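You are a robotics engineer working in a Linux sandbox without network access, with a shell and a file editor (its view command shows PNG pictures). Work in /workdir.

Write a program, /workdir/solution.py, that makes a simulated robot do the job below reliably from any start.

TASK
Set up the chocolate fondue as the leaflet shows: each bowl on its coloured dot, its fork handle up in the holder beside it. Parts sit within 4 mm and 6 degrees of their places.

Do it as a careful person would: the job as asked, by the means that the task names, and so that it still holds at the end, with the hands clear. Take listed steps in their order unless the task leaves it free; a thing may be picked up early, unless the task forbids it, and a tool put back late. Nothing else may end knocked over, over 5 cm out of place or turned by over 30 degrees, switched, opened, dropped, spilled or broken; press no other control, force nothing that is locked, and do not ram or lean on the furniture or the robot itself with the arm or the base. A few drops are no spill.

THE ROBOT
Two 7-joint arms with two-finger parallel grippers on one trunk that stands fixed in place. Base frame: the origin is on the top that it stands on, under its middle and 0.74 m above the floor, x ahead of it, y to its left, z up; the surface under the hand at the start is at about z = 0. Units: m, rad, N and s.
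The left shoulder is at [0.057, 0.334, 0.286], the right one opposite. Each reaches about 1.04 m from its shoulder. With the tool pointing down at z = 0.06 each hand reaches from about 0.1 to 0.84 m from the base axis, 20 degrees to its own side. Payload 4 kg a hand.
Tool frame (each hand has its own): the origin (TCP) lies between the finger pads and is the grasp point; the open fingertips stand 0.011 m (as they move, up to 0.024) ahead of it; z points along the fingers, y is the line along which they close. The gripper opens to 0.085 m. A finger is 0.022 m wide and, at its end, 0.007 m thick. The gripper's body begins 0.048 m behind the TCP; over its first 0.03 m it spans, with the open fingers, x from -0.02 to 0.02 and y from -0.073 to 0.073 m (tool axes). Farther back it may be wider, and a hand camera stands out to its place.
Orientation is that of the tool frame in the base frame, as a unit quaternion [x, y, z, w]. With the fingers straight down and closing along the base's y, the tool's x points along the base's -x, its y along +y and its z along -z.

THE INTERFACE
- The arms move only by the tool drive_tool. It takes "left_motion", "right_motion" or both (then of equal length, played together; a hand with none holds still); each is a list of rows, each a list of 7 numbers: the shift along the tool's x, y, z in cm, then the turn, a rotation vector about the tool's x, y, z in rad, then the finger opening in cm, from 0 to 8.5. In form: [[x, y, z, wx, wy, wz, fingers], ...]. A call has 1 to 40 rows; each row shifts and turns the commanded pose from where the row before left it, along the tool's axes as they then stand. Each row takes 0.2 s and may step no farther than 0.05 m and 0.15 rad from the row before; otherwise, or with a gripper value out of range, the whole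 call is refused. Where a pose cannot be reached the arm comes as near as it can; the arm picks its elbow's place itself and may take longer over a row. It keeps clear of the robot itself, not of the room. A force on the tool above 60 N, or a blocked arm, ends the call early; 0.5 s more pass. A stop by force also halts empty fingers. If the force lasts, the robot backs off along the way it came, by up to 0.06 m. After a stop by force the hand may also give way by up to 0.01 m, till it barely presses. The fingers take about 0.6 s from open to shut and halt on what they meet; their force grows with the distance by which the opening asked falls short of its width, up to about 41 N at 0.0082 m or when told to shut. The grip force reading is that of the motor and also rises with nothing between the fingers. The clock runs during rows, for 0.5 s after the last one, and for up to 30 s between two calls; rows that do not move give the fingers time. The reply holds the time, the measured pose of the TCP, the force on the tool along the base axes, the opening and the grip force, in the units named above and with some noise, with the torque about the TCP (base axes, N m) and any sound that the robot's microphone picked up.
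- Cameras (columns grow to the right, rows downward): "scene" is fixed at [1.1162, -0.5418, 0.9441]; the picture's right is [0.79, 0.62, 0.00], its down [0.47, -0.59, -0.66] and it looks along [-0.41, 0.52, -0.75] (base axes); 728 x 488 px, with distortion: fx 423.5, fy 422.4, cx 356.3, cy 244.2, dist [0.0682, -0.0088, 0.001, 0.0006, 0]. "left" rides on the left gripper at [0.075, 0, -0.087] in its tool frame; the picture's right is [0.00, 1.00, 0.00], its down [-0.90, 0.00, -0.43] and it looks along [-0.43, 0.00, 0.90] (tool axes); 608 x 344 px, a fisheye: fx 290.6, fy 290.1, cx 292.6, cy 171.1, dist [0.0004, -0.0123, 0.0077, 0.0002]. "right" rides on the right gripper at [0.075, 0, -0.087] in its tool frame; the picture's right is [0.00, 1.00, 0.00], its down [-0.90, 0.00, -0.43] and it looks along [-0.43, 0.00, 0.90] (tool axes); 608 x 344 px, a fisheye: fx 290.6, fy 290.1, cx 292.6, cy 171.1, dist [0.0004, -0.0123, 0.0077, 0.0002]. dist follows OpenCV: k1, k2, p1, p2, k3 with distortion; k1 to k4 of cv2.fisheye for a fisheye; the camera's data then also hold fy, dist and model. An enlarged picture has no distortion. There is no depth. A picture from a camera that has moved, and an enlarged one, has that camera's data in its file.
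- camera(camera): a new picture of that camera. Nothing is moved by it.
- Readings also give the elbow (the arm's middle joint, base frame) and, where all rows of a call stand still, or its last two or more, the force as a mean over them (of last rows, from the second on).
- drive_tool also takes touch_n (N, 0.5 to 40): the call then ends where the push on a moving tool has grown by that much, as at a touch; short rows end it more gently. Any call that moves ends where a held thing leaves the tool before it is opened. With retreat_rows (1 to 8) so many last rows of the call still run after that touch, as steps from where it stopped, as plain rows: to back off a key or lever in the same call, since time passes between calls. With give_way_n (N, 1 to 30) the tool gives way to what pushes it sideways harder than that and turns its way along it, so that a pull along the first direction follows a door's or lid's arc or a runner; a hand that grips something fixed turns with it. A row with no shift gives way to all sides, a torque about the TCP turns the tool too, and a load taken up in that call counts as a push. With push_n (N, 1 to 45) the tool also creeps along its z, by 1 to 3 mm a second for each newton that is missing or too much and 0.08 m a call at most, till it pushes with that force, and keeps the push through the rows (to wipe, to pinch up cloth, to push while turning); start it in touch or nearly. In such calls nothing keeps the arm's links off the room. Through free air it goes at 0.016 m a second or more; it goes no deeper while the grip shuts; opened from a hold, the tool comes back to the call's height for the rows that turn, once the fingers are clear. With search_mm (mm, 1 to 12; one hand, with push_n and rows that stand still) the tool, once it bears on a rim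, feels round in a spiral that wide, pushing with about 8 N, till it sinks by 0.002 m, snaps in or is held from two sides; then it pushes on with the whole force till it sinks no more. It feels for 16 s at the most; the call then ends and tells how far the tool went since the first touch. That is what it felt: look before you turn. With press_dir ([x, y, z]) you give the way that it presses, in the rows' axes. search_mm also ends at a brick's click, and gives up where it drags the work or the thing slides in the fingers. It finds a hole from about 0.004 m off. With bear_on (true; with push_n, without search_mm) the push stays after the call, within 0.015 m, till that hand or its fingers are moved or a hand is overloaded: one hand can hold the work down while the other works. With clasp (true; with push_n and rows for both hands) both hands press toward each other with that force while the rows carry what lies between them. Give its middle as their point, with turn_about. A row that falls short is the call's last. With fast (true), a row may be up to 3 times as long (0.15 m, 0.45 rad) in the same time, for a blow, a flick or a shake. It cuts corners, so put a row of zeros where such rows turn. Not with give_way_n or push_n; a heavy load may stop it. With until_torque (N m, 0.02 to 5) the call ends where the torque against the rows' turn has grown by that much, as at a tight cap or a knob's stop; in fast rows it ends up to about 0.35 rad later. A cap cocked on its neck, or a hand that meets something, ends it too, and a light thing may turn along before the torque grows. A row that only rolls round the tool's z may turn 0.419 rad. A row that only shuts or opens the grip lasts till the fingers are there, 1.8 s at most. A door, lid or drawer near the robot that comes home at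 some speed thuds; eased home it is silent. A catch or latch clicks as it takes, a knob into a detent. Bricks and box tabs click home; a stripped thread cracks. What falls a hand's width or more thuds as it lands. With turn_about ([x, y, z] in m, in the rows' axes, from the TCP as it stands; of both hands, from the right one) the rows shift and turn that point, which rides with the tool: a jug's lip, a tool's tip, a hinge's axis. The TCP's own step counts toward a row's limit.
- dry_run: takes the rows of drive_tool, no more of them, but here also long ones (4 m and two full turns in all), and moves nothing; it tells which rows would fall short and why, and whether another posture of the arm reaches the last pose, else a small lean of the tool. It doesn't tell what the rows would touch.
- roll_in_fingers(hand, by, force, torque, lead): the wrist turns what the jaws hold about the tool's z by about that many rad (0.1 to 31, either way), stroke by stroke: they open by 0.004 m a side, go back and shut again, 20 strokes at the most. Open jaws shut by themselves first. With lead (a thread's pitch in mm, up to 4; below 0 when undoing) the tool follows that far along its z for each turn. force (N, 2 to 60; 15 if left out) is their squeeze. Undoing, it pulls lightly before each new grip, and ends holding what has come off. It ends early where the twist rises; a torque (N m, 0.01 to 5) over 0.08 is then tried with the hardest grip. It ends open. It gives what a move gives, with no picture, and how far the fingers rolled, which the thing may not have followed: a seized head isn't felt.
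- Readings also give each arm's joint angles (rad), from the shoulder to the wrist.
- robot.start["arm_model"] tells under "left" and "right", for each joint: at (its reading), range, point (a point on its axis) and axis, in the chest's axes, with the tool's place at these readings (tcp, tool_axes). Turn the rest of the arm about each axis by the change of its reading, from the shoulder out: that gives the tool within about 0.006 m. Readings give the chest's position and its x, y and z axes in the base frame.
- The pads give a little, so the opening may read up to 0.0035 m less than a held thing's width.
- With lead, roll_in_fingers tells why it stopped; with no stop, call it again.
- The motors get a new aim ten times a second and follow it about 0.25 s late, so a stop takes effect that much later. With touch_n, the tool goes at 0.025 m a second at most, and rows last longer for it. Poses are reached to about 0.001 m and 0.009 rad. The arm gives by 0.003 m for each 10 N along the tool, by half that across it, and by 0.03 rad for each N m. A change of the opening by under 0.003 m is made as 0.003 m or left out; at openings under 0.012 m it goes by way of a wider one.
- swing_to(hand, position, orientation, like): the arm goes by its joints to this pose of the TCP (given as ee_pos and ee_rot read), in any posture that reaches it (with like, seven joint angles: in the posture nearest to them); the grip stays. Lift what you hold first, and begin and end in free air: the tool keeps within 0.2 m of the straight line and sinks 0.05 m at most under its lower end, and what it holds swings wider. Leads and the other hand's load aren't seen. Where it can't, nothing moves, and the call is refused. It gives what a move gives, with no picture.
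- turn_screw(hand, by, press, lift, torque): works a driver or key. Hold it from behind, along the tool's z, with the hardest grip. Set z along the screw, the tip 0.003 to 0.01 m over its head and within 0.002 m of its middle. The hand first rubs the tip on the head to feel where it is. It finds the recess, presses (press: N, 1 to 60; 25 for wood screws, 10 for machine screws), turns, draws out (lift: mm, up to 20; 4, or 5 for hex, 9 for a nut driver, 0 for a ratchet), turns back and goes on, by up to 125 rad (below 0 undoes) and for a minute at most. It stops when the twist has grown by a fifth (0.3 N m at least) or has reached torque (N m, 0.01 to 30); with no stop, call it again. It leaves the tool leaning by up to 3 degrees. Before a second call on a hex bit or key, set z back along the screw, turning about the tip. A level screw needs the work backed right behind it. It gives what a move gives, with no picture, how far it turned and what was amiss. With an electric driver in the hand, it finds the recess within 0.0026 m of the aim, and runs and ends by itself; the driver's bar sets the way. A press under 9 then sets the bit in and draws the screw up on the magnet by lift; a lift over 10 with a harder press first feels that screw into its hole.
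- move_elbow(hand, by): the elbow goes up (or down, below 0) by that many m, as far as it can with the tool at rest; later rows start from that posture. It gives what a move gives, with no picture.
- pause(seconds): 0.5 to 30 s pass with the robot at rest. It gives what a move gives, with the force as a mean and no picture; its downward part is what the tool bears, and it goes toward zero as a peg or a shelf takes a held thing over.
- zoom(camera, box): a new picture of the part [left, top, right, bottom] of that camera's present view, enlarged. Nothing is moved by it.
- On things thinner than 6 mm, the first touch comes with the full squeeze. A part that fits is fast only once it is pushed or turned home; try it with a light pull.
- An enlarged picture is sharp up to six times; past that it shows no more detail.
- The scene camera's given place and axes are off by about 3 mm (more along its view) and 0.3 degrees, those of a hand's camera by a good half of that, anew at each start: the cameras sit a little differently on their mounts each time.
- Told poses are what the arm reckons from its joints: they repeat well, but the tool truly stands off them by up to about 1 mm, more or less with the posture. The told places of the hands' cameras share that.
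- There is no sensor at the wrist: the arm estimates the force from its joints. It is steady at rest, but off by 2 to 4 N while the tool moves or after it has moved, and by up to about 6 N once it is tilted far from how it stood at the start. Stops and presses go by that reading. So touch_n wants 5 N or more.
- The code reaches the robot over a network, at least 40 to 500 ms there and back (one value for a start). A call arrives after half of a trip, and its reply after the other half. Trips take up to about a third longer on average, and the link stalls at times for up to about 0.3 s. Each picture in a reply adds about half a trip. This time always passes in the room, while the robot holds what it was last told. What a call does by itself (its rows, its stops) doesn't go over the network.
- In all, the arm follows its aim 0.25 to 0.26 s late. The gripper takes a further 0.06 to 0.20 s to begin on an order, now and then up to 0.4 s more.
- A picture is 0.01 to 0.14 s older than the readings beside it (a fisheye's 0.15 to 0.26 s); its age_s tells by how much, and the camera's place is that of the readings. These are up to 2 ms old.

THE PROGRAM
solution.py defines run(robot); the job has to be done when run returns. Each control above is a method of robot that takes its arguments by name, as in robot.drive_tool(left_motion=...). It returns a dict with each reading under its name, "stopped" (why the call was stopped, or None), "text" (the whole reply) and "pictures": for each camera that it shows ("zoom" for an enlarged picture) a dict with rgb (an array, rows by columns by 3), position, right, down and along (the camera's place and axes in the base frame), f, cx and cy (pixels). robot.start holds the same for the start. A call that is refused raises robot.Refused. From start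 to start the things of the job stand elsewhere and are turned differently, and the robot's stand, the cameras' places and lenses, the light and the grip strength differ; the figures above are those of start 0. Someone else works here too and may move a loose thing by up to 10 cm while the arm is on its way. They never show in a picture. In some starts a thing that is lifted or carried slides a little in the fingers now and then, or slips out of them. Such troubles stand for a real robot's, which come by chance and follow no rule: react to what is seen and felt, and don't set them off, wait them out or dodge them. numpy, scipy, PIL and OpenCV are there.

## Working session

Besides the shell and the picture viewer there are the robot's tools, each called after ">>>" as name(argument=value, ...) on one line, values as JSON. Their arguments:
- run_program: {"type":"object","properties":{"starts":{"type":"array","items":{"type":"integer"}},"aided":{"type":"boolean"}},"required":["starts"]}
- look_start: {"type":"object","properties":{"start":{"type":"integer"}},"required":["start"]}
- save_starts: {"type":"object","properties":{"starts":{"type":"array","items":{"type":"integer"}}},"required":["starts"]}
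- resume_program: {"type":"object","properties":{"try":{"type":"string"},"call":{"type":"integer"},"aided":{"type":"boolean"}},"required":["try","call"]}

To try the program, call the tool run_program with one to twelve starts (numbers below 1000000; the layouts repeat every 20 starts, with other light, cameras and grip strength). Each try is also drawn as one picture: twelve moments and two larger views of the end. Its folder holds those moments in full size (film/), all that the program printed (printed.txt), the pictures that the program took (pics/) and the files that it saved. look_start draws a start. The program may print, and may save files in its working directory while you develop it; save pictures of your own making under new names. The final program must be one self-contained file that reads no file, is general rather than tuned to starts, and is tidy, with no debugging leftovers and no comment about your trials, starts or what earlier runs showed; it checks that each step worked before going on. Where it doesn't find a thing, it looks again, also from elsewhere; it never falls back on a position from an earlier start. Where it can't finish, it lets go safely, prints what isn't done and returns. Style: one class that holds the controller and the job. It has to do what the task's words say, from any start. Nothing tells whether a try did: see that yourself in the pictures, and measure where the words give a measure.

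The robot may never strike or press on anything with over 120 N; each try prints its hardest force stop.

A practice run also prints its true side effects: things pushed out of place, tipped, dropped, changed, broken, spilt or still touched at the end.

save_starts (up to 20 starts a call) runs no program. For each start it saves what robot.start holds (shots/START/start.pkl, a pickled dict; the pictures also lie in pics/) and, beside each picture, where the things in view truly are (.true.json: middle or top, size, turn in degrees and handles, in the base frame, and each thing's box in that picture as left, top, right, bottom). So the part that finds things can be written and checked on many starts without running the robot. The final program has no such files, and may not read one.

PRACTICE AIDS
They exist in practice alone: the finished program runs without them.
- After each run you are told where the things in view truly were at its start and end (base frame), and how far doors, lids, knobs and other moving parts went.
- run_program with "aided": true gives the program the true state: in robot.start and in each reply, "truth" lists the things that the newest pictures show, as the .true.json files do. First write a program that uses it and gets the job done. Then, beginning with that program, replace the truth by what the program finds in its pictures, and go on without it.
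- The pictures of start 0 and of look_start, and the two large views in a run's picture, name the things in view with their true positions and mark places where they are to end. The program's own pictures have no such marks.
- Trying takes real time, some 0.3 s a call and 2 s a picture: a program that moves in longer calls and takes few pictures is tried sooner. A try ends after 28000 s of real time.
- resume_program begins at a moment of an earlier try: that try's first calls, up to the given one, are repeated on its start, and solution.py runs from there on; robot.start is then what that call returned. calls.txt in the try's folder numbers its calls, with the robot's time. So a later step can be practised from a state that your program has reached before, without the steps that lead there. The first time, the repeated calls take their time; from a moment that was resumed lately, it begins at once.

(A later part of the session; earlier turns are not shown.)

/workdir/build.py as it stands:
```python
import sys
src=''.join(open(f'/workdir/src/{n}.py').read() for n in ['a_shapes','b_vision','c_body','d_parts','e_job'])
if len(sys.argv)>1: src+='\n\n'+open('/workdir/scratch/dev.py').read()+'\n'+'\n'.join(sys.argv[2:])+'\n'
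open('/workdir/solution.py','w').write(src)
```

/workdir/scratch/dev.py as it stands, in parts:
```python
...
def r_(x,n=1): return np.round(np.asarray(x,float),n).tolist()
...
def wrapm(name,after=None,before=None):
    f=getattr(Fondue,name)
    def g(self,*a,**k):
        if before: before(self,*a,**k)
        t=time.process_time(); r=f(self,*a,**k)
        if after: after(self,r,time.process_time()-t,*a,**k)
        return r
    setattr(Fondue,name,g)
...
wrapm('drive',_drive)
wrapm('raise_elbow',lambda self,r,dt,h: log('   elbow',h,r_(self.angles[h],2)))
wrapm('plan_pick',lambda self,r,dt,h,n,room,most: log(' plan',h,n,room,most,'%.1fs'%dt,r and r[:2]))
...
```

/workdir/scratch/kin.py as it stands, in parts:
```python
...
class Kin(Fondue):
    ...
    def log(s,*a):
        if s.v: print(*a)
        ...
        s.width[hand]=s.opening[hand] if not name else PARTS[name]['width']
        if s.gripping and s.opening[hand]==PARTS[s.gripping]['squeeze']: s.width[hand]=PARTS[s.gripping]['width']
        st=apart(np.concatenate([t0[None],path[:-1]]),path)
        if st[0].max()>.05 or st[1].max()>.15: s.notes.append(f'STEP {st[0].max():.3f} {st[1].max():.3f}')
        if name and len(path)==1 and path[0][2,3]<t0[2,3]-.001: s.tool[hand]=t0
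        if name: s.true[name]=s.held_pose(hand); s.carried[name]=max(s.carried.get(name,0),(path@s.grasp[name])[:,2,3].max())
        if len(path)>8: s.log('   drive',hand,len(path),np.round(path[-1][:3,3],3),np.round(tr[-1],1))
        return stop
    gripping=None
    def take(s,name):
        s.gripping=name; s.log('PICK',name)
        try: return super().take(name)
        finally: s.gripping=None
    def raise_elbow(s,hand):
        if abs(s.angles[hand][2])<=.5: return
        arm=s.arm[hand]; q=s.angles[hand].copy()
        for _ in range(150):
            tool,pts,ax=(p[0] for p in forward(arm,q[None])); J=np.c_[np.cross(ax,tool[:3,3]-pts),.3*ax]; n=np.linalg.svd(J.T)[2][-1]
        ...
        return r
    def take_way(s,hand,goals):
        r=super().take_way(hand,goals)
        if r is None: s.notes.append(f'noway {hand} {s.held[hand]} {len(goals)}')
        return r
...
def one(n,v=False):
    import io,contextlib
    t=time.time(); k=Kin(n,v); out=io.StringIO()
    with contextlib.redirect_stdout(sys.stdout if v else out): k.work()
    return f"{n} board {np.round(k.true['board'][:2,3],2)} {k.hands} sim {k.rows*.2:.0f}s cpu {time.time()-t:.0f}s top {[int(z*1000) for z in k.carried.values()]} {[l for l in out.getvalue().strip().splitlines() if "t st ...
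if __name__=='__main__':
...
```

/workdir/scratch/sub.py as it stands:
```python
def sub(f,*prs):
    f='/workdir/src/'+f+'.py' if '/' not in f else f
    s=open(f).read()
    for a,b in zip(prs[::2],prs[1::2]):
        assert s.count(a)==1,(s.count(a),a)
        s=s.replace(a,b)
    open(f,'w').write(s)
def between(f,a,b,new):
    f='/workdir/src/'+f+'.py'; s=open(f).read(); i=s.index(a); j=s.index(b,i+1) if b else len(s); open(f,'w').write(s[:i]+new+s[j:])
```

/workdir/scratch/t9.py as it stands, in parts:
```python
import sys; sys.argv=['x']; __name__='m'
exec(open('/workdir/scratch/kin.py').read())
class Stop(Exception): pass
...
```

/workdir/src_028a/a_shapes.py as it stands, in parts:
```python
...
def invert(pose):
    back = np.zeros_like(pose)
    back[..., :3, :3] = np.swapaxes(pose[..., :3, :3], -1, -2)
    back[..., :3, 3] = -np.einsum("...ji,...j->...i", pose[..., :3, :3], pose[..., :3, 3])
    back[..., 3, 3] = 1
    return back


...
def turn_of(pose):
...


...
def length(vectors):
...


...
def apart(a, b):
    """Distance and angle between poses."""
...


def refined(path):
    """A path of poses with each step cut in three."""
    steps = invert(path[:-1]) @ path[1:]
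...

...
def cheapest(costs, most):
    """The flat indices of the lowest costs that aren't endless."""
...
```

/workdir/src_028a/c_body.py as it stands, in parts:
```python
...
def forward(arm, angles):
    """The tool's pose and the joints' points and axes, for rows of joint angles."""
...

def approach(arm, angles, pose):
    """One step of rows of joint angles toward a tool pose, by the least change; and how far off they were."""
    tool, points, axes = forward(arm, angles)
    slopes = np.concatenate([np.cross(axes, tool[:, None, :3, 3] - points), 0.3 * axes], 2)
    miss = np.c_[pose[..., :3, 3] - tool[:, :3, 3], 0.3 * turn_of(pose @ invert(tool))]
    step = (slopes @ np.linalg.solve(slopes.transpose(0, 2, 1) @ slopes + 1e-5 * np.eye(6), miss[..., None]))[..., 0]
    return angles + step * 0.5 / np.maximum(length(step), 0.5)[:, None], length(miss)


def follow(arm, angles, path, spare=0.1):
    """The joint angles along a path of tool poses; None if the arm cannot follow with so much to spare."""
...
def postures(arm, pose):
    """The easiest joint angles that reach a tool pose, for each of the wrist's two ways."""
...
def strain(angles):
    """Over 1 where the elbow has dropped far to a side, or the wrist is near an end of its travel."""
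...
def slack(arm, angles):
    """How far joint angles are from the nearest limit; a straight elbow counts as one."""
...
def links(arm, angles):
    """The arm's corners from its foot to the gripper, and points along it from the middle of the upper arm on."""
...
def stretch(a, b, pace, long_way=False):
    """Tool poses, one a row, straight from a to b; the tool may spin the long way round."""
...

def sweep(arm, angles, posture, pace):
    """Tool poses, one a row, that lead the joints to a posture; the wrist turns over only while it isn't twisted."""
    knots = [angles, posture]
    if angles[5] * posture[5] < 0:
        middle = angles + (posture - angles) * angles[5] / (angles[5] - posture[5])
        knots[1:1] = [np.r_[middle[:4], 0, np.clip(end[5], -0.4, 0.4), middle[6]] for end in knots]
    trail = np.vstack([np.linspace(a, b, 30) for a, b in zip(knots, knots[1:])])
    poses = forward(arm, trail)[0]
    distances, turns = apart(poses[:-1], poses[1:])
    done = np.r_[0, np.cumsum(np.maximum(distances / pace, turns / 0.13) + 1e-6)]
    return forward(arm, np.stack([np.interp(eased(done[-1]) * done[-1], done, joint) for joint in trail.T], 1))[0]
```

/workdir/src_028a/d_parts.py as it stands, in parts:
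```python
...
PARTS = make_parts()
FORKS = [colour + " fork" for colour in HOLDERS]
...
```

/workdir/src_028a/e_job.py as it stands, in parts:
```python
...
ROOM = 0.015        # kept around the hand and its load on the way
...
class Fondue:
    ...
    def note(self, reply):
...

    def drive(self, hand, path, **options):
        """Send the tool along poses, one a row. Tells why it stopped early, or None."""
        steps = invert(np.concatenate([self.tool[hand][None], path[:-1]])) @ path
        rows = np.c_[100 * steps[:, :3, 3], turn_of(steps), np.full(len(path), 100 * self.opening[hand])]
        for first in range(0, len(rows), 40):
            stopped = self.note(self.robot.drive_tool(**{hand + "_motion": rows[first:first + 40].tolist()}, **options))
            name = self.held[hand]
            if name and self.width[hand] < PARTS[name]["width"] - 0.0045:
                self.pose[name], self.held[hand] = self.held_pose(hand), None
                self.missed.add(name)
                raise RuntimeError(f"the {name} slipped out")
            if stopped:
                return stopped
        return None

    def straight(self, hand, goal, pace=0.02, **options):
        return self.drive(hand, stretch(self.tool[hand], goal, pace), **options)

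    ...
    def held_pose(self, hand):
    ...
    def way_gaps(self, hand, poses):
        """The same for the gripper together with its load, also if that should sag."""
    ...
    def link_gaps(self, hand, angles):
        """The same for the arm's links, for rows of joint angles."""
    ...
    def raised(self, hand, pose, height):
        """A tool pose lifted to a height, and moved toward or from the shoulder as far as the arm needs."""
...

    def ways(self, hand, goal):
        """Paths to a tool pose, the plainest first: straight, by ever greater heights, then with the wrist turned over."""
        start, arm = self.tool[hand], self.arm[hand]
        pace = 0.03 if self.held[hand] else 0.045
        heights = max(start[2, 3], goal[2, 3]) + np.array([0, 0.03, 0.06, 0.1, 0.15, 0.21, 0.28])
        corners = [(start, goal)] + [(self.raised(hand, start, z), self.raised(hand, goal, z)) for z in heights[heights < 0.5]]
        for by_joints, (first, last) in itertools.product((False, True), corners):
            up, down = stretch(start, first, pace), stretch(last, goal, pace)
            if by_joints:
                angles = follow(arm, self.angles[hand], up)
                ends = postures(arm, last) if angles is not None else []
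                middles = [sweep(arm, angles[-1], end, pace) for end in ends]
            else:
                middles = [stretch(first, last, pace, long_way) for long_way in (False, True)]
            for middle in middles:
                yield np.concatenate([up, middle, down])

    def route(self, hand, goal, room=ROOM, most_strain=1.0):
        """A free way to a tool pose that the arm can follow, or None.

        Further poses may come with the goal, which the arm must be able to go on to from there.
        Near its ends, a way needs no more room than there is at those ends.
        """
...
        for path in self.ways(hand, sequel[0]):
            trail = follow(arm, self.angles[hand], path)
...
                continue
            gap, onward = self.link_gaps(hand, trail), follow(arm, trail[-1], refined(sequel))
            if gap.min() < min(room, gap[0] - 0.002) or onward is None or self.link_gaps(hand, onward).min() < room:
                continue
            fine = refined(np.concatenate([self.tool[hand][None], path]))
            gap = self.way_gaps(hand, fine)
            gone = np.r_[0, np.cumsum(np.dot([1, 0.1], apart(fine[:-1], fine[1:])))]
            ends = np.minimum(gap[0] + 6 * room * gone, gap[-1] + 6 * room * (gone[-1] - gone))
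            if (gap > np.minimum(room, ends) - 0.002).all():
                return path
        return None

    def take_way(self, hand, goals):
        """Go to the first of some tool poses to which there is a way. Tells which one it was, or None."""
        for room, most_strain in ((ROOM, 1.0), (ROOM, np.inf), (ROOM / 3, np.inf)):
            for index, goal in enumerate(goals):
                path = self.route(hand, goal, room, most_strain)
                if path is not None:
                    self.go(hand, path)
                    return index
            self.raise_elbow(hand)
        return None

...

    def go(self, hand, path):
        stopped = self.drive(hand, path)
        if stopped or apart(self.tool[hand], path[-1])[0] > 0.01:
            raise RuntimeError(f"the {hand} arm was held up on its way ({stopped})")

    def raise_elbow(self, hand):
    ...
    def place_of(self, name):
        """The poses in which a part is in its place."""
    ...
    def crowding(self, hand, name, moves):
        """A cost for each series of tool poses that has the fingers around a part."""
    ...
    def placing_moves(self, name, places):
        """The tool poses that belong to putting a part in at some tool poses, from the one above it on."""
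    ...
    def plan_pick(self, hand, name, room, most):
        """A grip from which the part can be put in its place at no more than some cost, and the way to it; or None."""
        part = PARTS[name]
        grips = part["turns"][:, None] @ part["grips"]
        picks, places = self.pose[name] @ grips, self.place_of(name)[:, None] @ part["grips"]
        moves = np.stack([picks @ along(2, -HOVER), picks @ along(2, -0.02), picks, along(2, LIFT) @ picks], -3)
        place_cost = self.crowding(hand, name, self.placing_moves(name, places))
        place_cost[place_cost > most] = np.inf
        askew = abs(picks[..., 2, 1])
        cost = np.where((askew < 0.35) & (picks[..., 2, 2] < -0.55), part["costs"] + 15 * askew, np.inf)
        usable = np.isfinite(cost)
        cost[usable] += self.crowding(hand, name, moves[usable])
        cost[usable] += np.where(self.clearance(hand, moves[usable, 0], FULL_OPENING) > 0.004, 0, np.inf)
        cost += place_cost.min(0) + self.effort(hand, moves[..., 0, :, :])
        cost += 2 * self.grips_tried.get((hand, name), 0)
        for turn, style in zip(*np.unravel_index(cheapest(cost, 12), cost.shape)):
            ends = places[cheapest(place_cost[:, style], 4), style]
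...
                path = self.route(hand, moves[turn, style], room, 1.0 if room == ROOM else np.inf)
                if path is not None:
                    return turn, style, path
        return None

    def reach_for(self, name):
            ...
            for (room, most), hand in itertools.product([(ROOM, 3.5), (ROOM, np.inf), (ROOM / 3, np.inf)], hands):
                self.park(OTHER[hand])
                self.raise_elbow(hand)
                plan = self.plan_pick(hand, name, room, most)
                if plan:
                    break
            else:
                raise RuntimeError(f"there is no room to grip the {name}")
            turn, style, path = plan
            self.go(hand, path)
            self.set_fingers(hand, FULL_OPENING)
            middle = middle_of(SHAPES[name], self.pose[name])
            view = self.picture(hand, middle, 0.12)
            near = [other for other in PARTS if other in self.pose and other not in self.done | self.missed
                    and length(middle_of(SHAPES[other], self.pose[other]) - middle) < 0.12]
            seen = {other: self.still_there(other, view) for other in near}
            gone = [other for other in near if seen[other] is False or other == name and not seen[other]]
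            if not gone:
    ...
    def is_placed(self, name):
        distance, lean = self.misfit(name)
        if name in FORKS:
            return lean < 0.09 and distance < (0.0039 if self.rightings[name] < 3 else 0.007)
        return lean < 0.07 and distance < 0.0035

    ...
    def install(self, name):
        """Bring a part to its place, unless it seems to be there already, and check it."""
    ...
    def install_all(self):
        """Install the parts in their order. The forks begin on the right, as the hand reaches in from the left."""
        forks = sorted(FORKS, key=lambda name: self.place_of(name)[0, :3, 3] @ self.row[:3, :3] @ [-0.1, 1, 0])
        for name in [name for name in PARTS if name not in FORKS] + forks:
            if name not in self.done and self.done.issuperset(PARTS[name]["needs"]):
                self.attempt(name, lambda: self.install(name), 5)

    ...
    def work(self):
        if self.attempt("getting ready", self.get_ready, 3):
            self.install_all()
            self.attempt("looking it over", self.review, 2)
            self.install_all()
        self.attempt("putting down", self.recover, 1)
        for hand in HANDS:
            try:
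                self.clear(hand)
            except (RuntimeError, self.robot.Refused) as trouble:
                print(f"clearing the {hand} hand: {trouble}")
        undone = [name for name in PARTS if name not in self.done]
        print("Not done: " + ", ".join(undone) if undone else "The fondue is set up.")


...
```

```bash
cd /workdir/scratch && cat > ed.py <<'E'
from sub import *
between('c_body','def sweep(arm',None,'''def swing(arm, angles, posture):
    """Joint angles in a few steps to a posture. Shoulder and elbow keep the TCP near a straight line meanwhile."""
    steps = np.linspace(angles, posture, int(abs(posture - angles).max() / 0.6) + 2)
    line = np.linspace(*forward(arm, steps[[0, -1]])[0][:, :3, 3], len(steps))
    for _ in range(8):
        tool, points, axes = forward(arm, steps)
        slopes = np.cross(axes, tool[:, None, :3, 3] - points) * np.array([1, 1, 0, 1, 0, 0, 0])[:, None]
        steps += least_change(slopes, line - tool[:, :3, 3])
        steps[1:-1, 3] = np.clip(steps[1:-1, 3], 0.4, 2.3)
    return steps[1:]


def is_swing(stage):
    return stage.ndim == 2


def trace(arm, angles, way):
    """The joint angles along a way, whose stages are tool poses or a swing; None if the arm cannot take it."""
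    trail = angles[None]
    for stage in way:
        if is_swing(stage):
            more = np.concatenate(np.linspace(np.vstack([trail[-1:], stage[:-1]]), stage, 8, axis=1)[:, 1:])
        else:
            more = follow(arm, trail[-1], stage)
        if more is None:
            return None
        trail = np.vstack([trail, more])
    return trail
''')
sub('c_body','''def approach(arm''','''def least_change(slopes, miss):
    """The smallest step of the joints toward closing a miss."""
    square = slopes.transpose(0, 2, 1) @ slopes + 1e-5 * np.eye(miss.shape[1])
    step = (slopes @ np.linalg.solve(square, miss[..., None]))[..., 0]
    return step * 0.5 / np.maximum(length(step), 0.5)[:, None]


def approach(arm''',
'''    step = (slopes @ np.linalg.solve(slopes.transpose(0, 2, 1) @ slopes + 1e-5 * np.eye(6), miss[..., None]))[..., 0]
    return angles + step * 0.5 / np.maximum(length(step), 0.5)[:, None], length(miss)
''','''    return angles + least_change(slopes, miss), length(miss)
''','toward a tool pose, by the least change; and','toward a tool pose, and')
between('e_job','    def drive(self','    def straight','''    def act(self, hand, control, /, **arguments):
        """Move a hand by one of the robot's controls. Tells why it stopped early, or None."""
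        stopped, name = self.note(control(**arguments)), self.held[hand]
        if name and self.width[hand] < PARTS[name]["width"] - 0.0045:
            self.pose[name], self.held[hand] = self.held_pose(hand), None
            self.missed.add(name)
            raise RuntimeError(f"the {name} slipped out")
        return stopped

    def drive(self, hand, path, **options):
        """Send the tool along poses, one a row."""
        steps = invert(np.concatenate([self.tool[hand][None], path[:-1]])) @ path
        rows = np.c_[100 * steps[:, :3, 3], turn_of(steps), np.full(len(path), 100 * self.opening[hand])].tolist()
        for first in range(0, len(rows), 40):
            stopped = self.act(hand, self.robot.drive_tool, **{hand + "_motion": rows[first:first + 40]}, **options)
            if stopped:
                return stopped
        return None

    def swing_through(self, hand, steps):
        """Send the arm through rows of joint angles."""
        for angles, pose in zip(steps, forward(self.arm[hand], steps)[0]):
            stopped = self.act(hand, self.robot.swing_to, hand=hand, position=pose[:3, 3].tolist(),
                               orientation=Rotation.from_rotvec(turn_of(pose)).as_quat().tolist(), like=angles.tolist())
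            if stopped:
                return stopped
        return None

''')
between('e_job','    def ways(self','    def take_way','''    def ways(self, hand, goal):
        """Ways to a tool pose, the plainest first: straight, by ever greater heights, then with a change of posture."""
        start, arm = self.tool[hand], self.arm[hand]
        pace = 0.03 if self.held[hand] else 0.045
        heights = max(start[2, 3], goal[2, 3]) + np.array([0, 0.03, 0.06, 0.1, 0.15, 0.21, 0.28])
        corners = [(start, goal)] + [(self.raised(hand, start, z), self.raised(hand, goal, z)) for z in heights[heights < 0.5]]
        ramps = [(stretch(start, first, pace), stretch(last, goal, pace)) for first, last in corners]
        for (first, last), (up, down) in zip(corners, ramps):
            for long_way in (False, True):
                yield [np.concatenate([up, stretch(first, last, pace, long_way), down])]
        ends = postures(arm, goal)
        for (up, down), end in itertools.product(ramps, ends):
            before, after = follow(arm, self.angles[hand], up), follow(arm, end, down[::-1])
            if before is not None and after is not None:
                yield [up, swing(arm, before[-1], after[-1]), down]

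    def route(self, hand, goal, room=ROOM, most_strain=1.0):
        """A free way to a tool pose that the arm can follow, or None.

        Further poses may come with the goal, which the arm must be able to go on to from there.
        Near its ends, a way needs no more room than there is at those ends.
        """
        arm, sequel = self.arm[hand], goal.reshape(-1, 4, 4)
        for way in self.ways(hand, sequel[0]):
            trail = trace(arm, self.angles[hand], way)
            if trail is None or strain(trail[-1]) > most_strain:
                continue
            gap = self.link_gaps(hand, trail)
            if gap.min() < min(room, gap[0] - 0.002) or not self.can_go_on(hand, trail[-1], sequel, room):
                continue
            path = refined(forward(arm, trail)[0])
            gap = self.way_gaps(hand, path)
            gone = np.r_[0, np.cumsum(np.dot([1, 0.1], apart(path[:-1], path[1:])))]
            ends = np.minimum(gap[0] + 6 * room * gone, gap[-1] + 6 * room * (gone[-1] - gone))
            if (gap > np.minimum(room, ends) - 0.002).all():
                return way
        return None

    def can_go_on(self, hand, angles, poses, room):
        """Whether an arm can go on from a posture through some tool poses, with room around its links."""
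        trail = follow(self.arm[hand], angles, refined(poses))
        return trail is not None and self.link_gaps(hand, trail).min() > room

''')
sub('e_job','''                path = self.route(hand, goal, room, most_strain)
                if path is not None:
                    self.go(hand, path)
''','''                way = self.route(hand, goal, room, most_strain)
                if way:
                    self.go(hand, way)
''','''    def go(self, hand, path):
        stopped = self.drive(hand, path)
        if stopped or apart(self.tool[hand], path[-1])[0] > 0.01:
            raise RuntimeError(f"the {hand} arm was held up on its way ({stopped})")
''','''    def go(self, hand, way):
        for stage in way:
            stopped = self.swing_through(hand, stage) if is_swing(stage) else self.drive(hand, stage)
            if stopped or not is_swing(stage) and apart(self.tool[hand], stage[-1])[0] > 0.01:
                raise RuntimeError(f"the {hand} arm was held up on its way ({stopped})")
''','''        picks, places = self.pose[name] @ grips, self.place_of(name)[:, None] @ part["grips"]
''','''        picks, places = self.pose[name] @ grips, self.placing_moves(name, self.place_of(name)[:, None] @ part["grips"])
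''','''self.crowding(hand, name, self.placing_moves(name, places))''','''self.crowding(hand, name, places)''',
'''            if any((self.link_gaps(hand, postures(self.arm[hand], end)) > room).any() for end in ends):
                path = self.route(hand, moves[turn, style], room, 1.0 if room == ROOM else np.inf)
                if path is not None:
                    return turn, style, path
''','''            if any(self.can_go_on(hand, angles, end, room) for end in ends for angles in postures(self.arm[hand], end[0])):
                way = self.route(hand, moves[turn, style], room, 1.0 if room == ROOM else np.inf)
                if way:
                    return turn, style, way
''','cheapest(place_cost[:, style], 4)','cheapest(place_cost[:, style], 8)',
'''            turn, style, path = plan
            self.go(hand, path)''','''            turn, style, way = plan
            self.go(hand, way)''')
sub('/workdir/scratch/kin.py','''    gripping=None
''','''    def swing_through(s,hand,steps):
        arm=s.arm[hand]; name=s.held[hand]; tr=trace(arm,s.angles[hand],[steps]); P=forward(arm,tr)[0]
        if slack(arm,steps).min()<0.05: s.notes.append('SWING LIMIT')
        s.rows+=5*(len(steps)*.85+abs(np.diff(tr,axis=0)).max(1).sum()/.36); s.angles[hand]=steps[-1]; s.tool[hand]=P[-1]; s.swings+=1
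        if name: s.true[name]=s.held_pose(hand); s.carried[name]=max(s.carried.get(name,0),(P@s.grasp[name])[:,2,3].max())
        s.log('   swing',hand,len(steps),np.round(P[::7,:3,3],2).tolist(),np.round(tr[-1],1))
    gripping=None; swings=0
''','{k.hands} sim','{k.hands} sw {k.swings} sim')
sub('/workdir/scratch/dev.py','''wrapm('raise_elbow\'''','''wrapm('swing_through',lambda self,r,dt,h,st: log('   swing',h[0],len(st),r_(self.tool[h][:3,3]*1000,0),r_(self.angles[h]),'off %.2f'%abs(self.angles[h]-st[-1]).max()))
wrapm('raise_elbow\'''')
E
python3 ed.py && cd .. && time OMP_NUM_THREADS=1 python3 scratch/kin.py | sed 's/top \[[^]]*, \([0-9]*, [0-9]*, [0-9]*, [0-9]*\)\]/\1/; s/The fondue is set up/ok/'
```

```text
23 board [0.4  0.08] llrrrllllll-128l-128l-105l-120 sw 2 sim 706s cpu 20s 331, 261, 188, 260 ['ok.'] []
28 board [0.4  0.09] llrrrllllll-127l-127l-104l-119 sw 6 sim 750s cpu 21s 231, 261, 101, 90 ['ok.'] []
0 board [ 0.55 -0.01] rrrrrrlllll-94l-79l-79l-94 sw 6 sim 734s cpu 18s 290, 330, 187, 230 ['ok.'] []
1 board [ 0.48 -0.01] rrrrrrlllll-98l-98l-75l-120 sw 7 sim 717s cpu 18s 291, 331, 188, 222 ['ok.'] []
2 board [0.5  0.04] rrrrrrlllll-100l-100l-92l-122 sw 3 sim 695s cpu 17s 332, 262, 188, 188 ['ok.'] []
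4 board [0.5  0.04] rrrrrrlllll-103l-88l-73l-95 sw 8 sim 736s cpu 18s 333, 330, 187, 90 ['ok.'] []
5 board [ 0.47 -0.  ] rrrrrrlllll-102l-94l-79l-124 sw 6 sim 719s cpu 21s 331, 331, 188, 253 ['ok.'] ['strained left green fork None']
6 board [ 0.46 -0.  ] rrrrrrlllll-109l-102l-79l-109 sw 9 sim 744s cpu 22s 295, 331, 188, 93 ['ok.'] ['tight left None None']
7 board [0.53 0.04] rrrrrrlllll-96l-96l-88l-103 sw 3 sim 705s cpu 18s 291, 261, 188, 111 ['ok.'] []
9 board [ 0.58 -0.  ] rrrrrrlllll-88l-88l-88l-103 sw 3 sim 699s cpu 17s 331, 231, 188, 188 ['ok.'] []
10 board [ 0.47 -0.01] rrrrrrlllll-106l-91l-84l-106 sw 6 sim 720s cpu 21s 338, 331, 90, 343 ['ok.'] ['strained left green fork None']
11 board [ 0.57 -0.01] rrrrrrlllll-91l-84l-54l-84 sw 9 sim 752s cpu 18s 330, 330, 187, 230 ['ok.'] []
12 board [ 0.48 -0.01] rrrrrrlllll-98l-90l-75l-128 sw 6 sim 723s cpu 19s 331, 331, 188, 242 ['ok.'] []
13 board [ 0.58 -0.01] rrrrrrlllll-90l-90l-83l-105 sw 2 sim 699s cpu 18s 331, 90, 188, 90 ['ok.'] []
14 board [0.4  0.03] rrrrrrlllll-105l-98l-120l-112 sw 7 sim 729s cpu 21s 291, 331, 99, 320 ['ok.'] ['noway left None 6']
15 board [ 0.58 -0.01] rrrrrrlllll-90l-90l-83l-105 sw 4 sim 720s cpu 18s 331, 231, 188, 188 ['ok.'] []
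16 board [ 0.48 -0.01] rrrrrrlllll-104l-89l-104l-119 sw 4 sim 709s cpu 19s 291, 331, 288, 99 ['ok.'] ['strained left green fork None']
17 board [0.51 0.04] rrrrrrlllll-99l-99l-91l-106 sw 2 sim 688s cpu 18s 331, 231, 188, 105 ['ok.'] []
18 board [ 0.58 -0.01] rrrrrrlllll-83l-83l-53l-83 sw 7 sim 730s cpu 19s 331, 330, 187, 187 ['ok.'] []
19 board [ 0.58 -0.01] rrrrrrlllll-90l-98l-83l-106 sw 3 sim 690s cpu 19s 331, 91, 230, 91 ['ok.'] []
real	3m11.047s
user	6m13.912s
sys	0m4.399s
```

```bash
cd /workdir/scratch && cat > ed.py <<'E'
from sub import *
sub('e_job','''distance < (0.0039 if self.rightings[name] < 3 else 0.007)''','''distance < (0.0039 if self.rightings[name] < 3 else 0.0044)''',
'lambda: self.install(name), 5)','lambda: self.install(name), 8 if name in FORKS else 5)')
E
python3 ed.py && cd .. && cp -r src src_030 && python3 build.py dev ""
```

```text
(no output)
```

>>> run_program(starts=[63,68,201,206,209,210,212,213,214,215,216,217])

```text
start 63: the simulator could not run this start; take another

start 68: the simulator could not run this start; take another

start 201: the program ran to its end; ended at 976 s after 471 calls; force stops 0; side effects: none; picture: runs/030_start201/film.png
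truly, at the start (base frame, m): fondue board middle [0.48, -0.01, 0.032], turned 90.0 degrees; black leg middle [0.655, -0.308, 0.049], turned 92.0 degrees; black leg middle [0.654, -0.261, 0.049], turned 92.0 degrees; black leg middle [0.653, -0.214, 0.049], turned 92.0 degrees; pink tealight middle [0.536, -0.4, 0.013], turned 50.0 degrees; pot ring middle [0.533, -0.261, 0.01], turned -168.0 degrees; fondue pot middle [0.625, -0.397, 0.036], turned 92.0 degrees; red dip bowl middle [0.635, 0.431, 0.023], turned 88.0 degrees; red fondue fork middle [0.559, 0.292, 0.023], turned 88.0 degrees; green dip bowl middle [0.589, 0.369, 0.023], turned 88.0 degrees; green fondue fork middle [0.556, 0.232, 0.023], turned 88.0 degrees; yellow dip bowl middle [0.542, 0.435, 0.023], turned 88.0 degrees; yellow fondue fork middle [0.56, 0.322, 0.023], turned 88.0 degrees; blue dip bowl middle [0.497, 0.373, 0.023], turned 88.0 degrees; blue fondue fork middle [0.558, 0.262, 0.023], turned 88.0 degrees; fork tray middle [0.563, 0.342, 0.012], turned 88.0 degrees
truly, at the end (base frame, m): fondue board middle [0.48, -0.01, 0.032], turned 90.0 degrees; black leg middle [0.425, -0.01, 0.062], turned 92.0 degrees; black leg middle [0.508, -0.058, 0.062], turned 92.0 degrees; black leg middle [0.508, 0.038, 0.062], turned 91.0 degrees; pink tealight middle [0.48, -0.011, 0.026], turned 50.0 degrees; pot ring middle [0.484, -0.017, 0.098], turned -150.0 degrees; fondue pot middle [0.481, -0.009, 0.105], turned 93.0 degrees; red dip bowl middle [0.521, -0.122, 0.036], turned 74.0 degrees; red fondue fork middle [0.555, -0.082, 0.104], turned -25.0 degrees; green dip bowl middle [0.44, -0.122, 0.036], turned 88.0 degrees; green fondue fork middle [0.404, -0.083, 0.104], turned -9.0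 degrees; yellow dip bowl middle [0.44, 0.102, 0.036], turned 88.0 degrees; yellow fondue fork middle [0.406, 0.062, 0.104], turned -44.0 degrees; blue dip bowl middle [0.52, 0.103, 0.036], turned 73.0 degrees; blue fondue fork middle [0.556, 0.057, 0.104], turned -5.0 degrees; toy boat middle [0.4, -0.55, 0.018], turned 160.0 degrees
blue fork: the blue fork doesn't stand in its place
yellow fork: the yellow fork doesn't stand in its place
yellow fork: the yellow fork doesn't stand in its place
The fondue is set up.

start 206: the program ran to its end; ended at 983 s after 433 calls; force stops 0; side effects: none; picture: runs/030_start206/film.png
truly, at the start (base frame, m): fondue board middle [0.456, -0.003, 0.032], turned 86.0 degrees; black leg middle [0.574, -0.305, 0.049], turned 101.0 degrees; black leg middle [0.565, -0.259, 0.049], turned 101.0 degrees; black leg middle [0.555, -0.213, 0.049], turned 101.0 degrees; pink tealight middle [0.467, -0.407, 0.013], turned 121.0 degrees; pot ring middle [0.455, -0.289, 0.01], turned 101.0 degrees; fondue pot middle [0.559, -0.398, 0.036], turned 101.0 degrees; red dip bowl middle [0.609, 0.427, 0.023], turned 95.0 degrees; red fondue fork middle [0.552, 0.279, 0.023], turned 96.0 degrees; green dip bowl middle [0.572, 0.359, 0.023], turned 95.0 degrees; green fondue fork middle [0.558, 0.219, 0.023], turned 96.0 degrees; yellow dip bowl middle [0.516, 0.418, 0.023], turned 95.0 degrees; yellow fondue fork middle [0.55, 0.308, 0.023], turned 96.0 degrees; blue dip bowl middle [0.48, 0.35, 0.023], turned 95.0 degrees; blue fondue fork middle [0.555, 0.249, 0.023], turned 96.0 degrees; pot tray middle [0.5, -0.333, 0.013], turned 101.0 degrees
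truly, at the end (base frame, m): fondue board middle [0.456, -0.003, 0.032], turned 86.0 degrees; black leg middle [0.4, 0.002, 0.062], turned 97.0 degrees; black leg middle [0.487, 0.043, 0.062], turned 97.0 degrees; pink tealight middle [0.456, -0.003, 0.026], turned 115.0 degrees; pot ring middle [0.448, -0.002, 0.098], turned 86.0 degrees; fondue pot middle [0.457, -0.002, 0.105], turned 97.0 degrees; red dip bowl middle [0.487, -0.118, 0.036], turned 165.0 degrees; red fondue fork middle [0.528, -0.076, 0.104], turned -27.0 degrees; green dip bowl middle [0.408, -0.112, 0.036], turned 92.0 degrees; green fondue fork middle [0.374, -0.07, 0.104], turned -15.0 degrees; yellow dip bowl middle [0.425, 0.112, 0.036], turned 46.0 degrees; yellow fondue fork middle [0.384, 0.07, 0.104], turned -28.0 degrees; blue dip bowl middle [0.504, 0.106, 0.036], turned 76.0 degrees; blue fondue fork middle [0.537, 0.059, 0.104], turned -8.0 degrees; toy boat middle [0.4, -0.55, 0.018], turned 160.0 degrees; pot tray middle [0.5, -0.333, 0.013], turned 101.0 degrees
red fork: the red fork doesn't stand in its place
The fondue is set up.

start 209: the program ran to its end; ended at 969 s after 401 calls; force stops 0; side effects: none; picture: runs/030_start209/film.png
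truly, at the start (base frame, m): fondue board middle [0.578, -0.001, 0.032], turned 92.0 degrees; black leg middle [0.735, -0.302, 0.049], turned 95.0 degrees; black leg middle [0.731, -0.255, 0.049], turned 95.0 degrees; black leg middle [0.727, -0.208, 0.049], turned 95.0 degrees; pink tealight middle [0.621, -0.41, 0.013], turned -96.0 degrees; pot ring middle [0.618, -0.272, 0.01], turned 95.0 degrees; fondue pot middle [0.71, -0.392, 0.036], turned 95.0 degrees; red dip bowl middle [0.673, 0.423, 0.023], turned 87.0 degrees; red fondue fork middle [0.595, 0.285, 0.023], turned 87.0 degrees; green dip bowl middle [0.626, 0.362, 0.023], turned 87.0 degrees; green fondue fork middle [0.591, 0.225, 0.023], turned 87.0 degrees; yellow dip bowl middle [0.58, 0.429, 0.023], turned 87.0 degrees; yellow fondue fork middle [0.596, 0.315, 0.023], turned 87.0 degrees; blue dip bowl middle [0.534, 0.367, 0.023], turned 87.0 degrees; blue fondue fork middle [0.593, 0.255, 0.023], turned 87.0 degrees; fondue set leaflet middle [0.3, -0.098, 0.133], turned 88.0 degrees
truly, at the end (base frame, m): fondue board middle [0.578, -0.001, 0.032], turned 92.0 degrees; black leg middle [0.608, -0.047, 0.062], turned 96.0 degrees; black leg middle [0.604, 0.049, 0.062], turned 98.0 degrees; black leg middle [0.523, -0.003, 0.062], turned 98.0 degrees; pink tealight middle [0.578, 0.0, 0.026], turned -106.0 degrees; pot ring middle [0.571, -0.001, 0.098], turned 92.0 degrees; fondue pot middle [0.579, -0.001, 0.105], turned 96.0 degrees; red dip bowl middle [0.623, -0.111, 0.036], turned 44.0 degrees; red fondue fork middle [0.656, -0.07, 0.104], turned -14.0 degrees; green dip bowl middle [0.543, -0.113, 0.036], turned 85.0 degrees; green fondue fork middle [0.505, -0.077, 0.104],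 turned -9.0 degrees; yellow dip bowl middle [0.534, 0.11, 0.036], turned 59.0 degrees; yellow fondue fork middle [0.498, 0.064, 0.104], turned -31.0 degrees; blue dip bowl middle [0.614, 0.113, 0.036], turned 75.0 degrees; blue fondue fork middle [0.651, 0.069, 0.104], turned -9.0 degrees; toy boat middle [0.5, -0.55, 0.018], turned 160.0 degrees
yellow fork: the yellow fork doesn't stand in its place
The fondue is set up.

start 210: the program ran to its end; ended at 1089 s after 469 calls; force stops 0; side effects: none; picture: runs/030_start210/film.png
truly, at the start (base frame, m): fondue board middle [0.471, -0.012, 0.032], turned 89.0 degrees; black leg middle [0.592, -0.305, 0.049], turned 93.0 degrees; black leg middle [0.589, -0.258, 0.049], turned 93.0 degrees; black leg middle [0.587, -0.212, 0.049], turned 93.0 degrees; pink tealight middle [0.434, -0.381, 0.013], turned -170.0 degrees; pot ring middle [0.476, -0.272, 0.01], turned 93.0 degrees; fondue pot middle [0.565, -0.395, 0.036], turned 93.0 degrees; red dip bowl middle [0.567, 0.442, 0.023], turned 107.0 degrees; red fondue fork middle [0.54, 0.286, 0.023], turned 107.0 degrees; green dip bowl middle [0.544, 0.369, 0.023], turned 107.0 degrees; green fondue fork middle [0.557, 0.229, 0.023], turned 107.0 degrees; yellow dip bowl middle [0.478, 0.416, 0.023], turned 107.0 degrees; yellow fondue fork middle [0.531, 0.315, 0.023], turned 107.0 degrees; blue dip bowl middle [0.455, 0.342, 0.023], turned 107.0 degrees; blue fondue fork middle [0.549, 0.257, 0.023], turned 107.0 degrees; fork tray middle [0.528, 0.335, 0.012], turned 107.0 degrees
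truly, at the end (base frame, m): fondue board middle [0.471, -0.012, 0.032], turned 89.0 degrees; black leg middle [0.415, -0.011, 0.062], turned 123.0 degrees; black leg middle [0.498, -0.06, 0.062], turned 93.0 degrees; black leg middle [0.499, 0.036, 0.062], turned 93.0 degrees; pink tealight middle [0.471, -0.011, 0.026], turned -170.0 degrees; pot ring middle [0.463, -0.011, 0.098], turned 89.0 degrees; fondue pot middle [0.472, -0.011, 0.105], turned 92.0 degrees; red dip bowl middle [0.509, -0.124, 0.036], turned 74.0 degrees; red fondue fork middle [0.544, -0.085, 0.104], turned -36.0 degrees; green dip bowl middle [0.429, -0.123, 0.036], turned 105.0 degrees; green fondue fork middle [0.393, -0.083, 0.104], turned -12.0 degrees; yellow dip bowl middle [0.432, 0.101, 0.036], turned 91.0 degrees; yellow fondue fork middle [0.395, 0.057, 0.104], turned -26.0 degrees; blue dip bowl middle [0.513, 0.1, 0.036], turned 75.0 degrees; blue fondue fork middle [0.548, 0.054, 0.104], turned -6.0 degrees; toy boat middle [0.4, -0.55, 0.018], turned 160.0 degrees
red fork: the red fork doesn't stand in its place
red fork: the board is not where it was
red fork: the board is not where it was
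red fork: the board is not where it was
red fork: the board is not where it was
red fork: the board is not where it was
red fork: the board is not where it was
red fork: the board is not where it was
The fondue is set up.

start 212: the program ran to its end; ended at 1043 s after 464 calls; force stops 0; side effects: none; picture: runs/030_start212/film.png
truly, at the start (base frame, m): fondue board middle [0.48, -0.01, 0.032], turned 90.0 degrees; black leg middle [0.639, -0.302, 0.049], turned 89.0 degrees; black leg middle [0.64, -0.255, 0.049], turned 89.0 degrees; black leg middle [0.641, -0.208, 0.049], turned 89.0 degrees; pink tealight middle [0.475, -0.356, 0.013], turned -41.0 degrees; pot ring middle [0.526, -0.26, 0.01], turned 89.0 degrees; fondue pot middle [0.604, -0.389, 0.036], turned 89.0 degrees; red dip bowl middle [0.571, 0.428, 0.023], turned 89.0 degrees; red fondue fork middle [0.497, 0.288, 0.023], turned 89.0 degrees; green dip bowl middle [0.526, 0.365, 0.023], turned 89.0 degrees; green fondue fork middle [0.495, 0.228, 0.023], turned 89.0 degrees; yellow dip bowl middle [0.478, 0.431, 0.023], turned 89.0 degrees; yellow fondue fork middle [0.498, 0.318, 0.023], turned 89.0 degrees; blue dip bowl middle [0.433, 0.368, 0.023], turned 89.0 degrees; blue fondue fork middle [0.496, 0.258, 0.023], turned 89.0 degrees; fork tray middle [0.501, 0.338, 0.012], turned 89.0 degrees
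truly, at the end (base frame, m): fondue board middle [0.48, -0.01, 0.032], turned 90.0 degrees; black leg middle [0.424, -0.01, 0.062], turned 89.0 degrees; black leg middle [0.508, 0.039, 0.062], turned 88.0 degrees; black leg middle [0.508, -0.058, 0.062], turned 89.0 degrees; pink tealight middle [0.48, -0.01, 0.026], turned -40.0 degrees; pot ring middle [0.473, -0.01, 0.098], turned 90.0 degrees; fondue pot middle [0.48, -0.01, 0.105], turned 89.0 degrees; red dip bowl middle [0.521, -0.122, 0.036], turned 74.0 degrees; red fondue fork middle [0.559, -0.077, 0.104], turned -44.0 degrees; green dip bowl middle [0.44, -0.123, 0.036], turned 88.0 degrees; green fondue fork middle [0.404, -0.083, 0.104], turned -11.0 degrees; yellow dip bowl middle [0.44, 0.101, 0.036], turned 89.0 degrees; yellow fondue fork middle [0.401, 0.057, 0.104], turned -44.0 degrees; blue dip bowl middle [0.52, 0.103, 0.036], turned 74.0 degrees; blue fondue fork middle [0.556, 0.057, 0.104], turned -3.0 degrees; toy boat middle [0.4, -0.55, 0.018], turned 160.0 degrees
red fork: the red fork doesn't stand in its place
red fork: the red fork doesn't stand in its place
red fork: the red fork doesn't stand in its place
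red fork: the red fork doesn't stand in its place
The fondue is set up.

start 213: the program ran to its end; ended at 1042 s after 444 calls; force stops 0; side effects: none; picture: runs/030_start213/film.png
truly, at the start (base frame, m): fondue board middle [0.58, -0.01, 0.032], turned 90.0 degrees; black leg middle [0.72, -0.3, 0.049], turned 90.0 degrees; black leg middle [0.72, -0.253, 0.049], turned 90.0 degrees; black leg middle [0.72, -0.206, 0.049], turned 90.0 degrees; pink tealight middle [0.555, -0.353, 0.013], turned 11.0 degrees; pot ring middle [0.606, -0.259, 0.01], turned 90.0 degrees; fondue pot middle [0.709, -0.393, 0.036], turned -143.0 degrees; red dip bowl middle [0.665, 0.403, 0.023], turned 81.0 degrees; red fondue fork middle [0.573, 0.274, 0.023], turned 81.0 degrees; green dip bowl middle [0.613, 0.347, 0.023], turned 81.0 degrees; green fondue fork middle [0.564, 0.215, 0.023], turned 81.0 degrees; yellow dip bowl middle [0.573, 0.418, 0.023], turned 81.0 degrees; yellow fondue fork middle [0.578, 0.303, 0.023], turned 81.0 degrees; blue dip bowl middle [0.521, 0.361, 0.023], turned 81.0 degrees; blue fondue fork middle [0.568, 0.244, 0.023], turned 81.0 degrees; fondue set leaflet middle [0.304, -0.085, 0.133], turned 91.0 degrees
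truly, at the end (base frame, m): fondue board middle [0.58, -0.01, 0.032], turned 90.0 degrees; black leg middle [0.524, -0.01, 0.062], turned 90.0 degrees; black leg middle [0.608, 0.038, 0.062], turned 90.0 degrees; black leg middle [0.608, -0.058, 0.062], turned 90.0 degrees; pink tealight middle [0.581, -0.01, 0.026], turned 11.0 degrees; pot ring middle [0.572, -0.01, 0.098], turned 90.0 degrees; fondue pot middle [0.581, -0.009, 0.105], turned -142.0 degrees; red dip bowl middle [0.62, -0.121, 0.036], turned 82.0 degrees; red fondue fork middle [0.656, -0.077, 0.104], turned -10.0 degrees; green dip bowl middle [0.54, -0.121, 0.036], turned 81.0 degrees; green fondue fork middle [0.504, -0.083, 0.104], turned -9.0 degrees; yellow dip bowl middle [0.541, 0.102, 0.036], turned 66.0 degrees; yellow fondue fork middle [0.502, 0.057, 0.104], turned -33.0 degrees; blue dip bowl middle [0.62, 0.103, 0.036], turned -10.0 degrees; blue fondue fork middle [0.655, 0.063, 0.104], turned 22.0 degrees; toy boat middle [0.5, -0.55, 0.018], turned 160.0 degrees
red fork: the red fork doesn't stand in its place
green fork: the green fork doesn't stand in its place
blue fork: the blue fork doesn't stand in its place
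The fondue is set up.

start 214: the program ran to its end; ended at 929 s after 407 calls; force stops 0; side effects: none; picture: runs/030_start214/film.png
truly, at the start (base frame, m): fondue board middle [0.4, 0.033, 0.032], turned 90.0 degrees; black leg middle [0.575, -0.269, 0.049], turned 87.0 degrees; black leg middle [0.578, -0.222, 0.049], turned 87.0 degrees; black leg middle [0.58, -0.175, 0.049], turned 87.0 degrees; pink tealight middle [0.418, -0.359, 0.013], turned 51.0 degrees; pot ring middle [0.464, -0.223, 0.01], turned 87.0 degrees; fondue pot middle [0.538, -0.355, 0.036], turned 87.0 degrees; red dip bowl middle [0.581, 0.454, 0.023], turned 83.0 degrees; red fondue fork middle [0.493, 0.322, 0.023], turned 83.0 degrees; green dip bowl middle [0.53, 0.396, 0.023], turned 83.0 degrees; green fondue fork middle [0.486, 0.263, 0.023], turned 83.0 degrees; yellow dip bowl middle [0.489, 0.466, 0.023], turned 83.0 degrees; yellow fondue fork middle [0.497, 0.352, 0.023], turned 83.0 degrees; blue dip bowl middle [0.438, 0.408, 0.023], turned 83.0 degrees; blue fondue fork middle [0.489, 0.292, 0.023], turned 83.0 degrees; fork tray middle [0.502, 0.372, 0.012], turned 83.0 degrees
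truly, at the end (base frame, m): fondue board middle [0.4, 0.033, 0.032], turned 90.0 degrees; black leg middle [0.345, 0.033, 0.062], turned 87.0 degrees; black leg middle [0.427, 0.082, 0.062], turned 89.0 degrees; black leg middle [0.428, -0.014, 0.062], turned 88.0 degrees; pink tealight middle [0.401, 0.033, 0.026], turned 51.0 degrees; pot ring middle [0.393, 0.033, 0.098], turned 91.0 degrees; fondue pot middle [0.401, 0.032, 0.105], turned 60.0 degrees; red dip bowl middle [0.441, -0.078, 0.036], turned 48.0 degrees; red fondue fork middle [0.475, -0.038, 0.104], turned -39.0 degrees; green dip bowl middle [0.362, -0.079, 0.036], turned 83.0 degrees; green fondue fork middle [0.324, -0.039, 0.104], turned -20.0 degrees; yellow dip bowl middle [0.359, 0.145, 0.036], turned 53.0 degrees; yellow fondue fork middle [0.321, 0.1, 0.104], turned -50.0 degrees; blue dip bowl middle [0.439, 0.146, 0.036], turned 69.0 degrees; blue fondue fork middle [0.475, 0.101, 0.104], turned -10.0 degrees; toy boat middle [0.35, -0.5, 0.018], turned 160.0 degrees
The fondue is set up.

start 215: the program ran to its end; ended at 1065 s after 507 calls; force stops 0; side effects: none; picture: runs/030_start215/film.png
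truly, at the start (base frame, m): fondue board middle [0.58, -0.01, 0.032], turned 90.0 degrees; black leg middle [0.735, -0.302, 0.049], turned 103.0 degrees; black leg middle [0.725, -0.256, 0.049], turned 103.0 degrees; black leg middle [0.714, -0.211, 0.049], turned 103.0 degrees; pink tealight middle [0.602, -0.412, 0.013], turned -132.0 degrees; pot ring middle [0.616, -0.289, 0.01], turned 103.0 degrees; fondue pot middle [0.723, -0.395, 0.036], turned 103.0 degrees; red dip bowl middle [0.672, 0.43, 0.023], turned 86.0 degrees; red fondue fork middle [0.591, 0.294, 0.023], turned 86.0 degrees; green dip bowl middle [0.624, 0.37, 0.023], turned 86.0 degrees; green fondue fork middle [0.586, 0.234, 0.023], turned 86.0 degrees; yellow dip bowl middle [0.579, 0.438, 0.023], turned 86.0 degrees; yellow fondue fork middle [0.593, 0.324, 0.023], turned 86.0 degrees; blue dip bowl middle [0.531, 0.377, 0.023], turned 86.0 degrees; blue fondue fork middle [0.588, 0.264, 0.023], turned 86.0 degrees; fork tray middle [0.597, 0.344, 0.012], turned 86.0 degrees
truly, at the end (base frame, m): fondue board middle [0.58, -0.01, 0.032], turned 90.0 degrees; black leg middle [0.608, 0.038, 0.062], turned 118.0 degrees; black leg middle [0.525, -0.01, 0.062], turned 110.0 degrees; black leg middle [0.608, -0.058, 0.062], turned 103.0 degrees; pink tealight middle [0.58, -0.01, 0.026], turned -133.0 degrees; pot ring middle [0.572, -0.01, 0.098], turned 90.0 degrees; fondue pot middle [0.581, -0.01, 0.105], turned 134.0 degrees; red dip bowl middle [0.62, -0.122, 0.036], turned 83.0 degrees; red fondue fork middle [0.655, -0.083, 0.104], turned -13.0 degrees; green dip bowl middle [0.54, -0.122, 0.036], turned -93.0 degrees; green fondue fork middle [0.504, -0.077, 0.104], turned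 3.0 degrees; yellow dip bowl middle [0.54, 0.103, 0.036], turned 56.0 degrees; yellow fondue fork middle [0.503, 0.058, 0.104], turned -21.0 degrees; blue dip bowl middle [0.621, 0.103, 0.036], turned 71.0 degrees; blue fondue fork middle [0.656, 0.057, 0.104], turned 5.0 degrees; toy boat middle [0.5, -0.55, 0.018], turned 160.0 degrees
red fork: the fingers didn't close on the red fork
red fork: the red fork doesn't stand in its place
red fork: the red fork doesn't stand in its place
green fork: the green fork doesn't stand in its place
The fondue is set up.

start 216: the program ran to its end; ended at 910 s after 448 calls; force stops 0; side effects: none; picture: runs/030_start216/film.png
truly, at the start (base frame, m): fondue board middle [0.48, -0.014, 0.032], turned 91.0 degrees; black leg middle [0.592, -0.31, 0.049], turned 91.0 degrees; black leg middle [0.591, -0.263, 0.049], turned 91.0 degrees; black leg middle [0.59, -0.216, 0.049], turned 91.0 degrees; pink tealight middle [0.454, -0.4, 0.013], turned 91.0 degrees; pot ring middle [0.477, -0.272, 0.01], turned 91.0 degrees; fondue pot middle [0.561, -0.398, 0.036], turned 91.0 degrees; red dip bowl middle [0.633, 0.43, 0.023], turned 84.0 degrees; red fondue fork middle [0.548, 0.296, 0.023], turned 84.0 degrees; green dip bowl middle [0.583, 0.371, 0.023], turned 84.0 degrees; green fondue fork middle [0.541, 0.237, 0.023], turned 84.0 degrees; yellow dip bowl middle [0.54, 0.44, 0.023], turned 84.0 degrees; yellow fondue fork middle [0.551, 0.326, 0.023], turned 84.0 degrees; blue dip bowl middle [0.491, 0.381, 0.023], turned 84.0 degrees; blue fondue fork middle [0.545, 0.266, 0.023], turned 84.0 degrees; fork tray middle [0.556, 0.346, 0.012], turned 84.0 degrees
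truly, at the end (base frame, m): fondue board middle [0.48, -0.014, 0.032], turned 91.0 degrees; black leg middle [0.425, -0.015, 0.062], turned 92.0 degrees; black leg middle [0.509, -0.062, 0.062], turned 107.0 degrees; black leg middle [0.507, 0.034, 0.062], turned 92.0 degrees; pink tealight middle [0.481, -0.014, 0.026], turned 93.0 degrees; pot ring middle [0.473, -0.015, 0.098], turned 91.0 degrees; fondue pot middle [0.481, -0.013, 0.105], turned 93.0 degrees; red dip bowl middle [0.522, -0.126, 0.036], turned 71.0 degrees; red fondue fork middle [0.559, -0.08, 0.104], turned -25.0 degrees; green dip bowl middle [0.442, -0.128, 0.036], turned 85.0 degrees; green fondue fork middle [0.403, -0.089, 0.104], turned -13.0 degrees; yellow dip bowl middle [0.438, 0.096, 0.036], turned 86.0 degrees; yellow fondue fork middle [0.404, 0.056, 0.104], turned -32.0 degrees; blue dip bowl middle [0.518, 0.098, 0.036], turned 70.0 degrees; blue fondue fork middle [0.555, 0.054, 0.104], turned 1.0 degrees; toy boat middle [0.4, -0.55, 0.018], turned 160.0 degrees
red fork: the red fork doesn't stand in its place
yellow fork: the yellow fork doesn't stand in its place
The fondue is set up.

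start 217: the program ran to its end; ended at 874 s after 422 calls; force stops 0; side effects: none; picture: runs/030_start217/film.png
truly, at the start (base frame, m): fondue board middle [0.508, 0.04, 0.032], turned 89.0 degrees; black leg middle [0.678, -0.259, 0.049], turned 89.0 degrees; black leg middle [0.679, -0.212, 0.049], turned 89.0 degrees; black leg middle [0.68, -0.165, 0.049], turned 89.0 degrees; pink tealight middle [0.54, -0.328, 0.013], turned 4.0 degrees; pot ring middle [0.565, -0.217, 0.01], turned 89.0 degrees; fondue pot middle [0.643, -0.359, 0.036], turned 44.0 degrees; red dip bowl middle [0.642, 0.47, 0.023], turned 88.0 degrees; red fondue fork middle [0.567, 0.329, 0.023], turned 89.0 degrees; green dip bowl middle [0.597, 0.407, 0.023], turned 88.0 degrees; green fondue fork middle [0.565, 0.269, 0.023], turned 89.0 degrees; yellow dip bowl middle [0.549, 0.472, 0.023], turned 88.0 degrees; yellow fondue fork middle [0.568, 0.359, 0.023], turned 89.0 degrees; blue dip bowl middle [0.504, 0.409, 0.023], turned 88.0 degrees; blue fondue fork middle [0.566, 0.299, 0.023], turned 89.0 degrees; fork tray middle [0.571, 0.38, 0.012], turned 88.0 degrees
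truly, at the end (base frame, m): fondue board middle [0.508, 0.04, 0.032], turned 89.0 degrees; black leg middle [0.453, 0.041, 0.062], turned 88.0 degrees; black leg middle [0.537, 0.087, 0.062], turned 88.0 degrees; black leg middle [0.536, -0.008, 0.062], turned 88.0 degrees; pink tealight middle [0.509, 0.04, 0.026], turned 2.0 degrees; pot ring middle [0.501, 0.04, 0.098], turned 89.0 degrees; fondue pot middle [0.508, 0.04, 0.105], turned 73.0 degrees; red dip bowl middle [0.547, -0.073, 0.036], turned 103.0 degrees; red fondue fork middle [0.582, -0.034, 0.104], turned -24.0 degrees; green dip bowl middle [0.467, -0.071, 0.036], turned 87.0 degrees; green fondue fork middle [0.431, -0.032, 0.104], turned -12.0 degrees; yellow dip bowl middle [0.469, 0.153, 0.036], turned 58.0 degrees; yellow fondue fork middle [0.431, 0.109, 0.104], turned -43.0 degrees; blue dip bowl middle [0.55, 0.151, 0.036], turned 73.0 degrees; blue fondue fork middle [0.585, 0.106, 0.104], turned 5.0 degrees; toy boat middle [0.45, -0.5, 0.018], turned 160.0 degrees
The fondue is set up.
```

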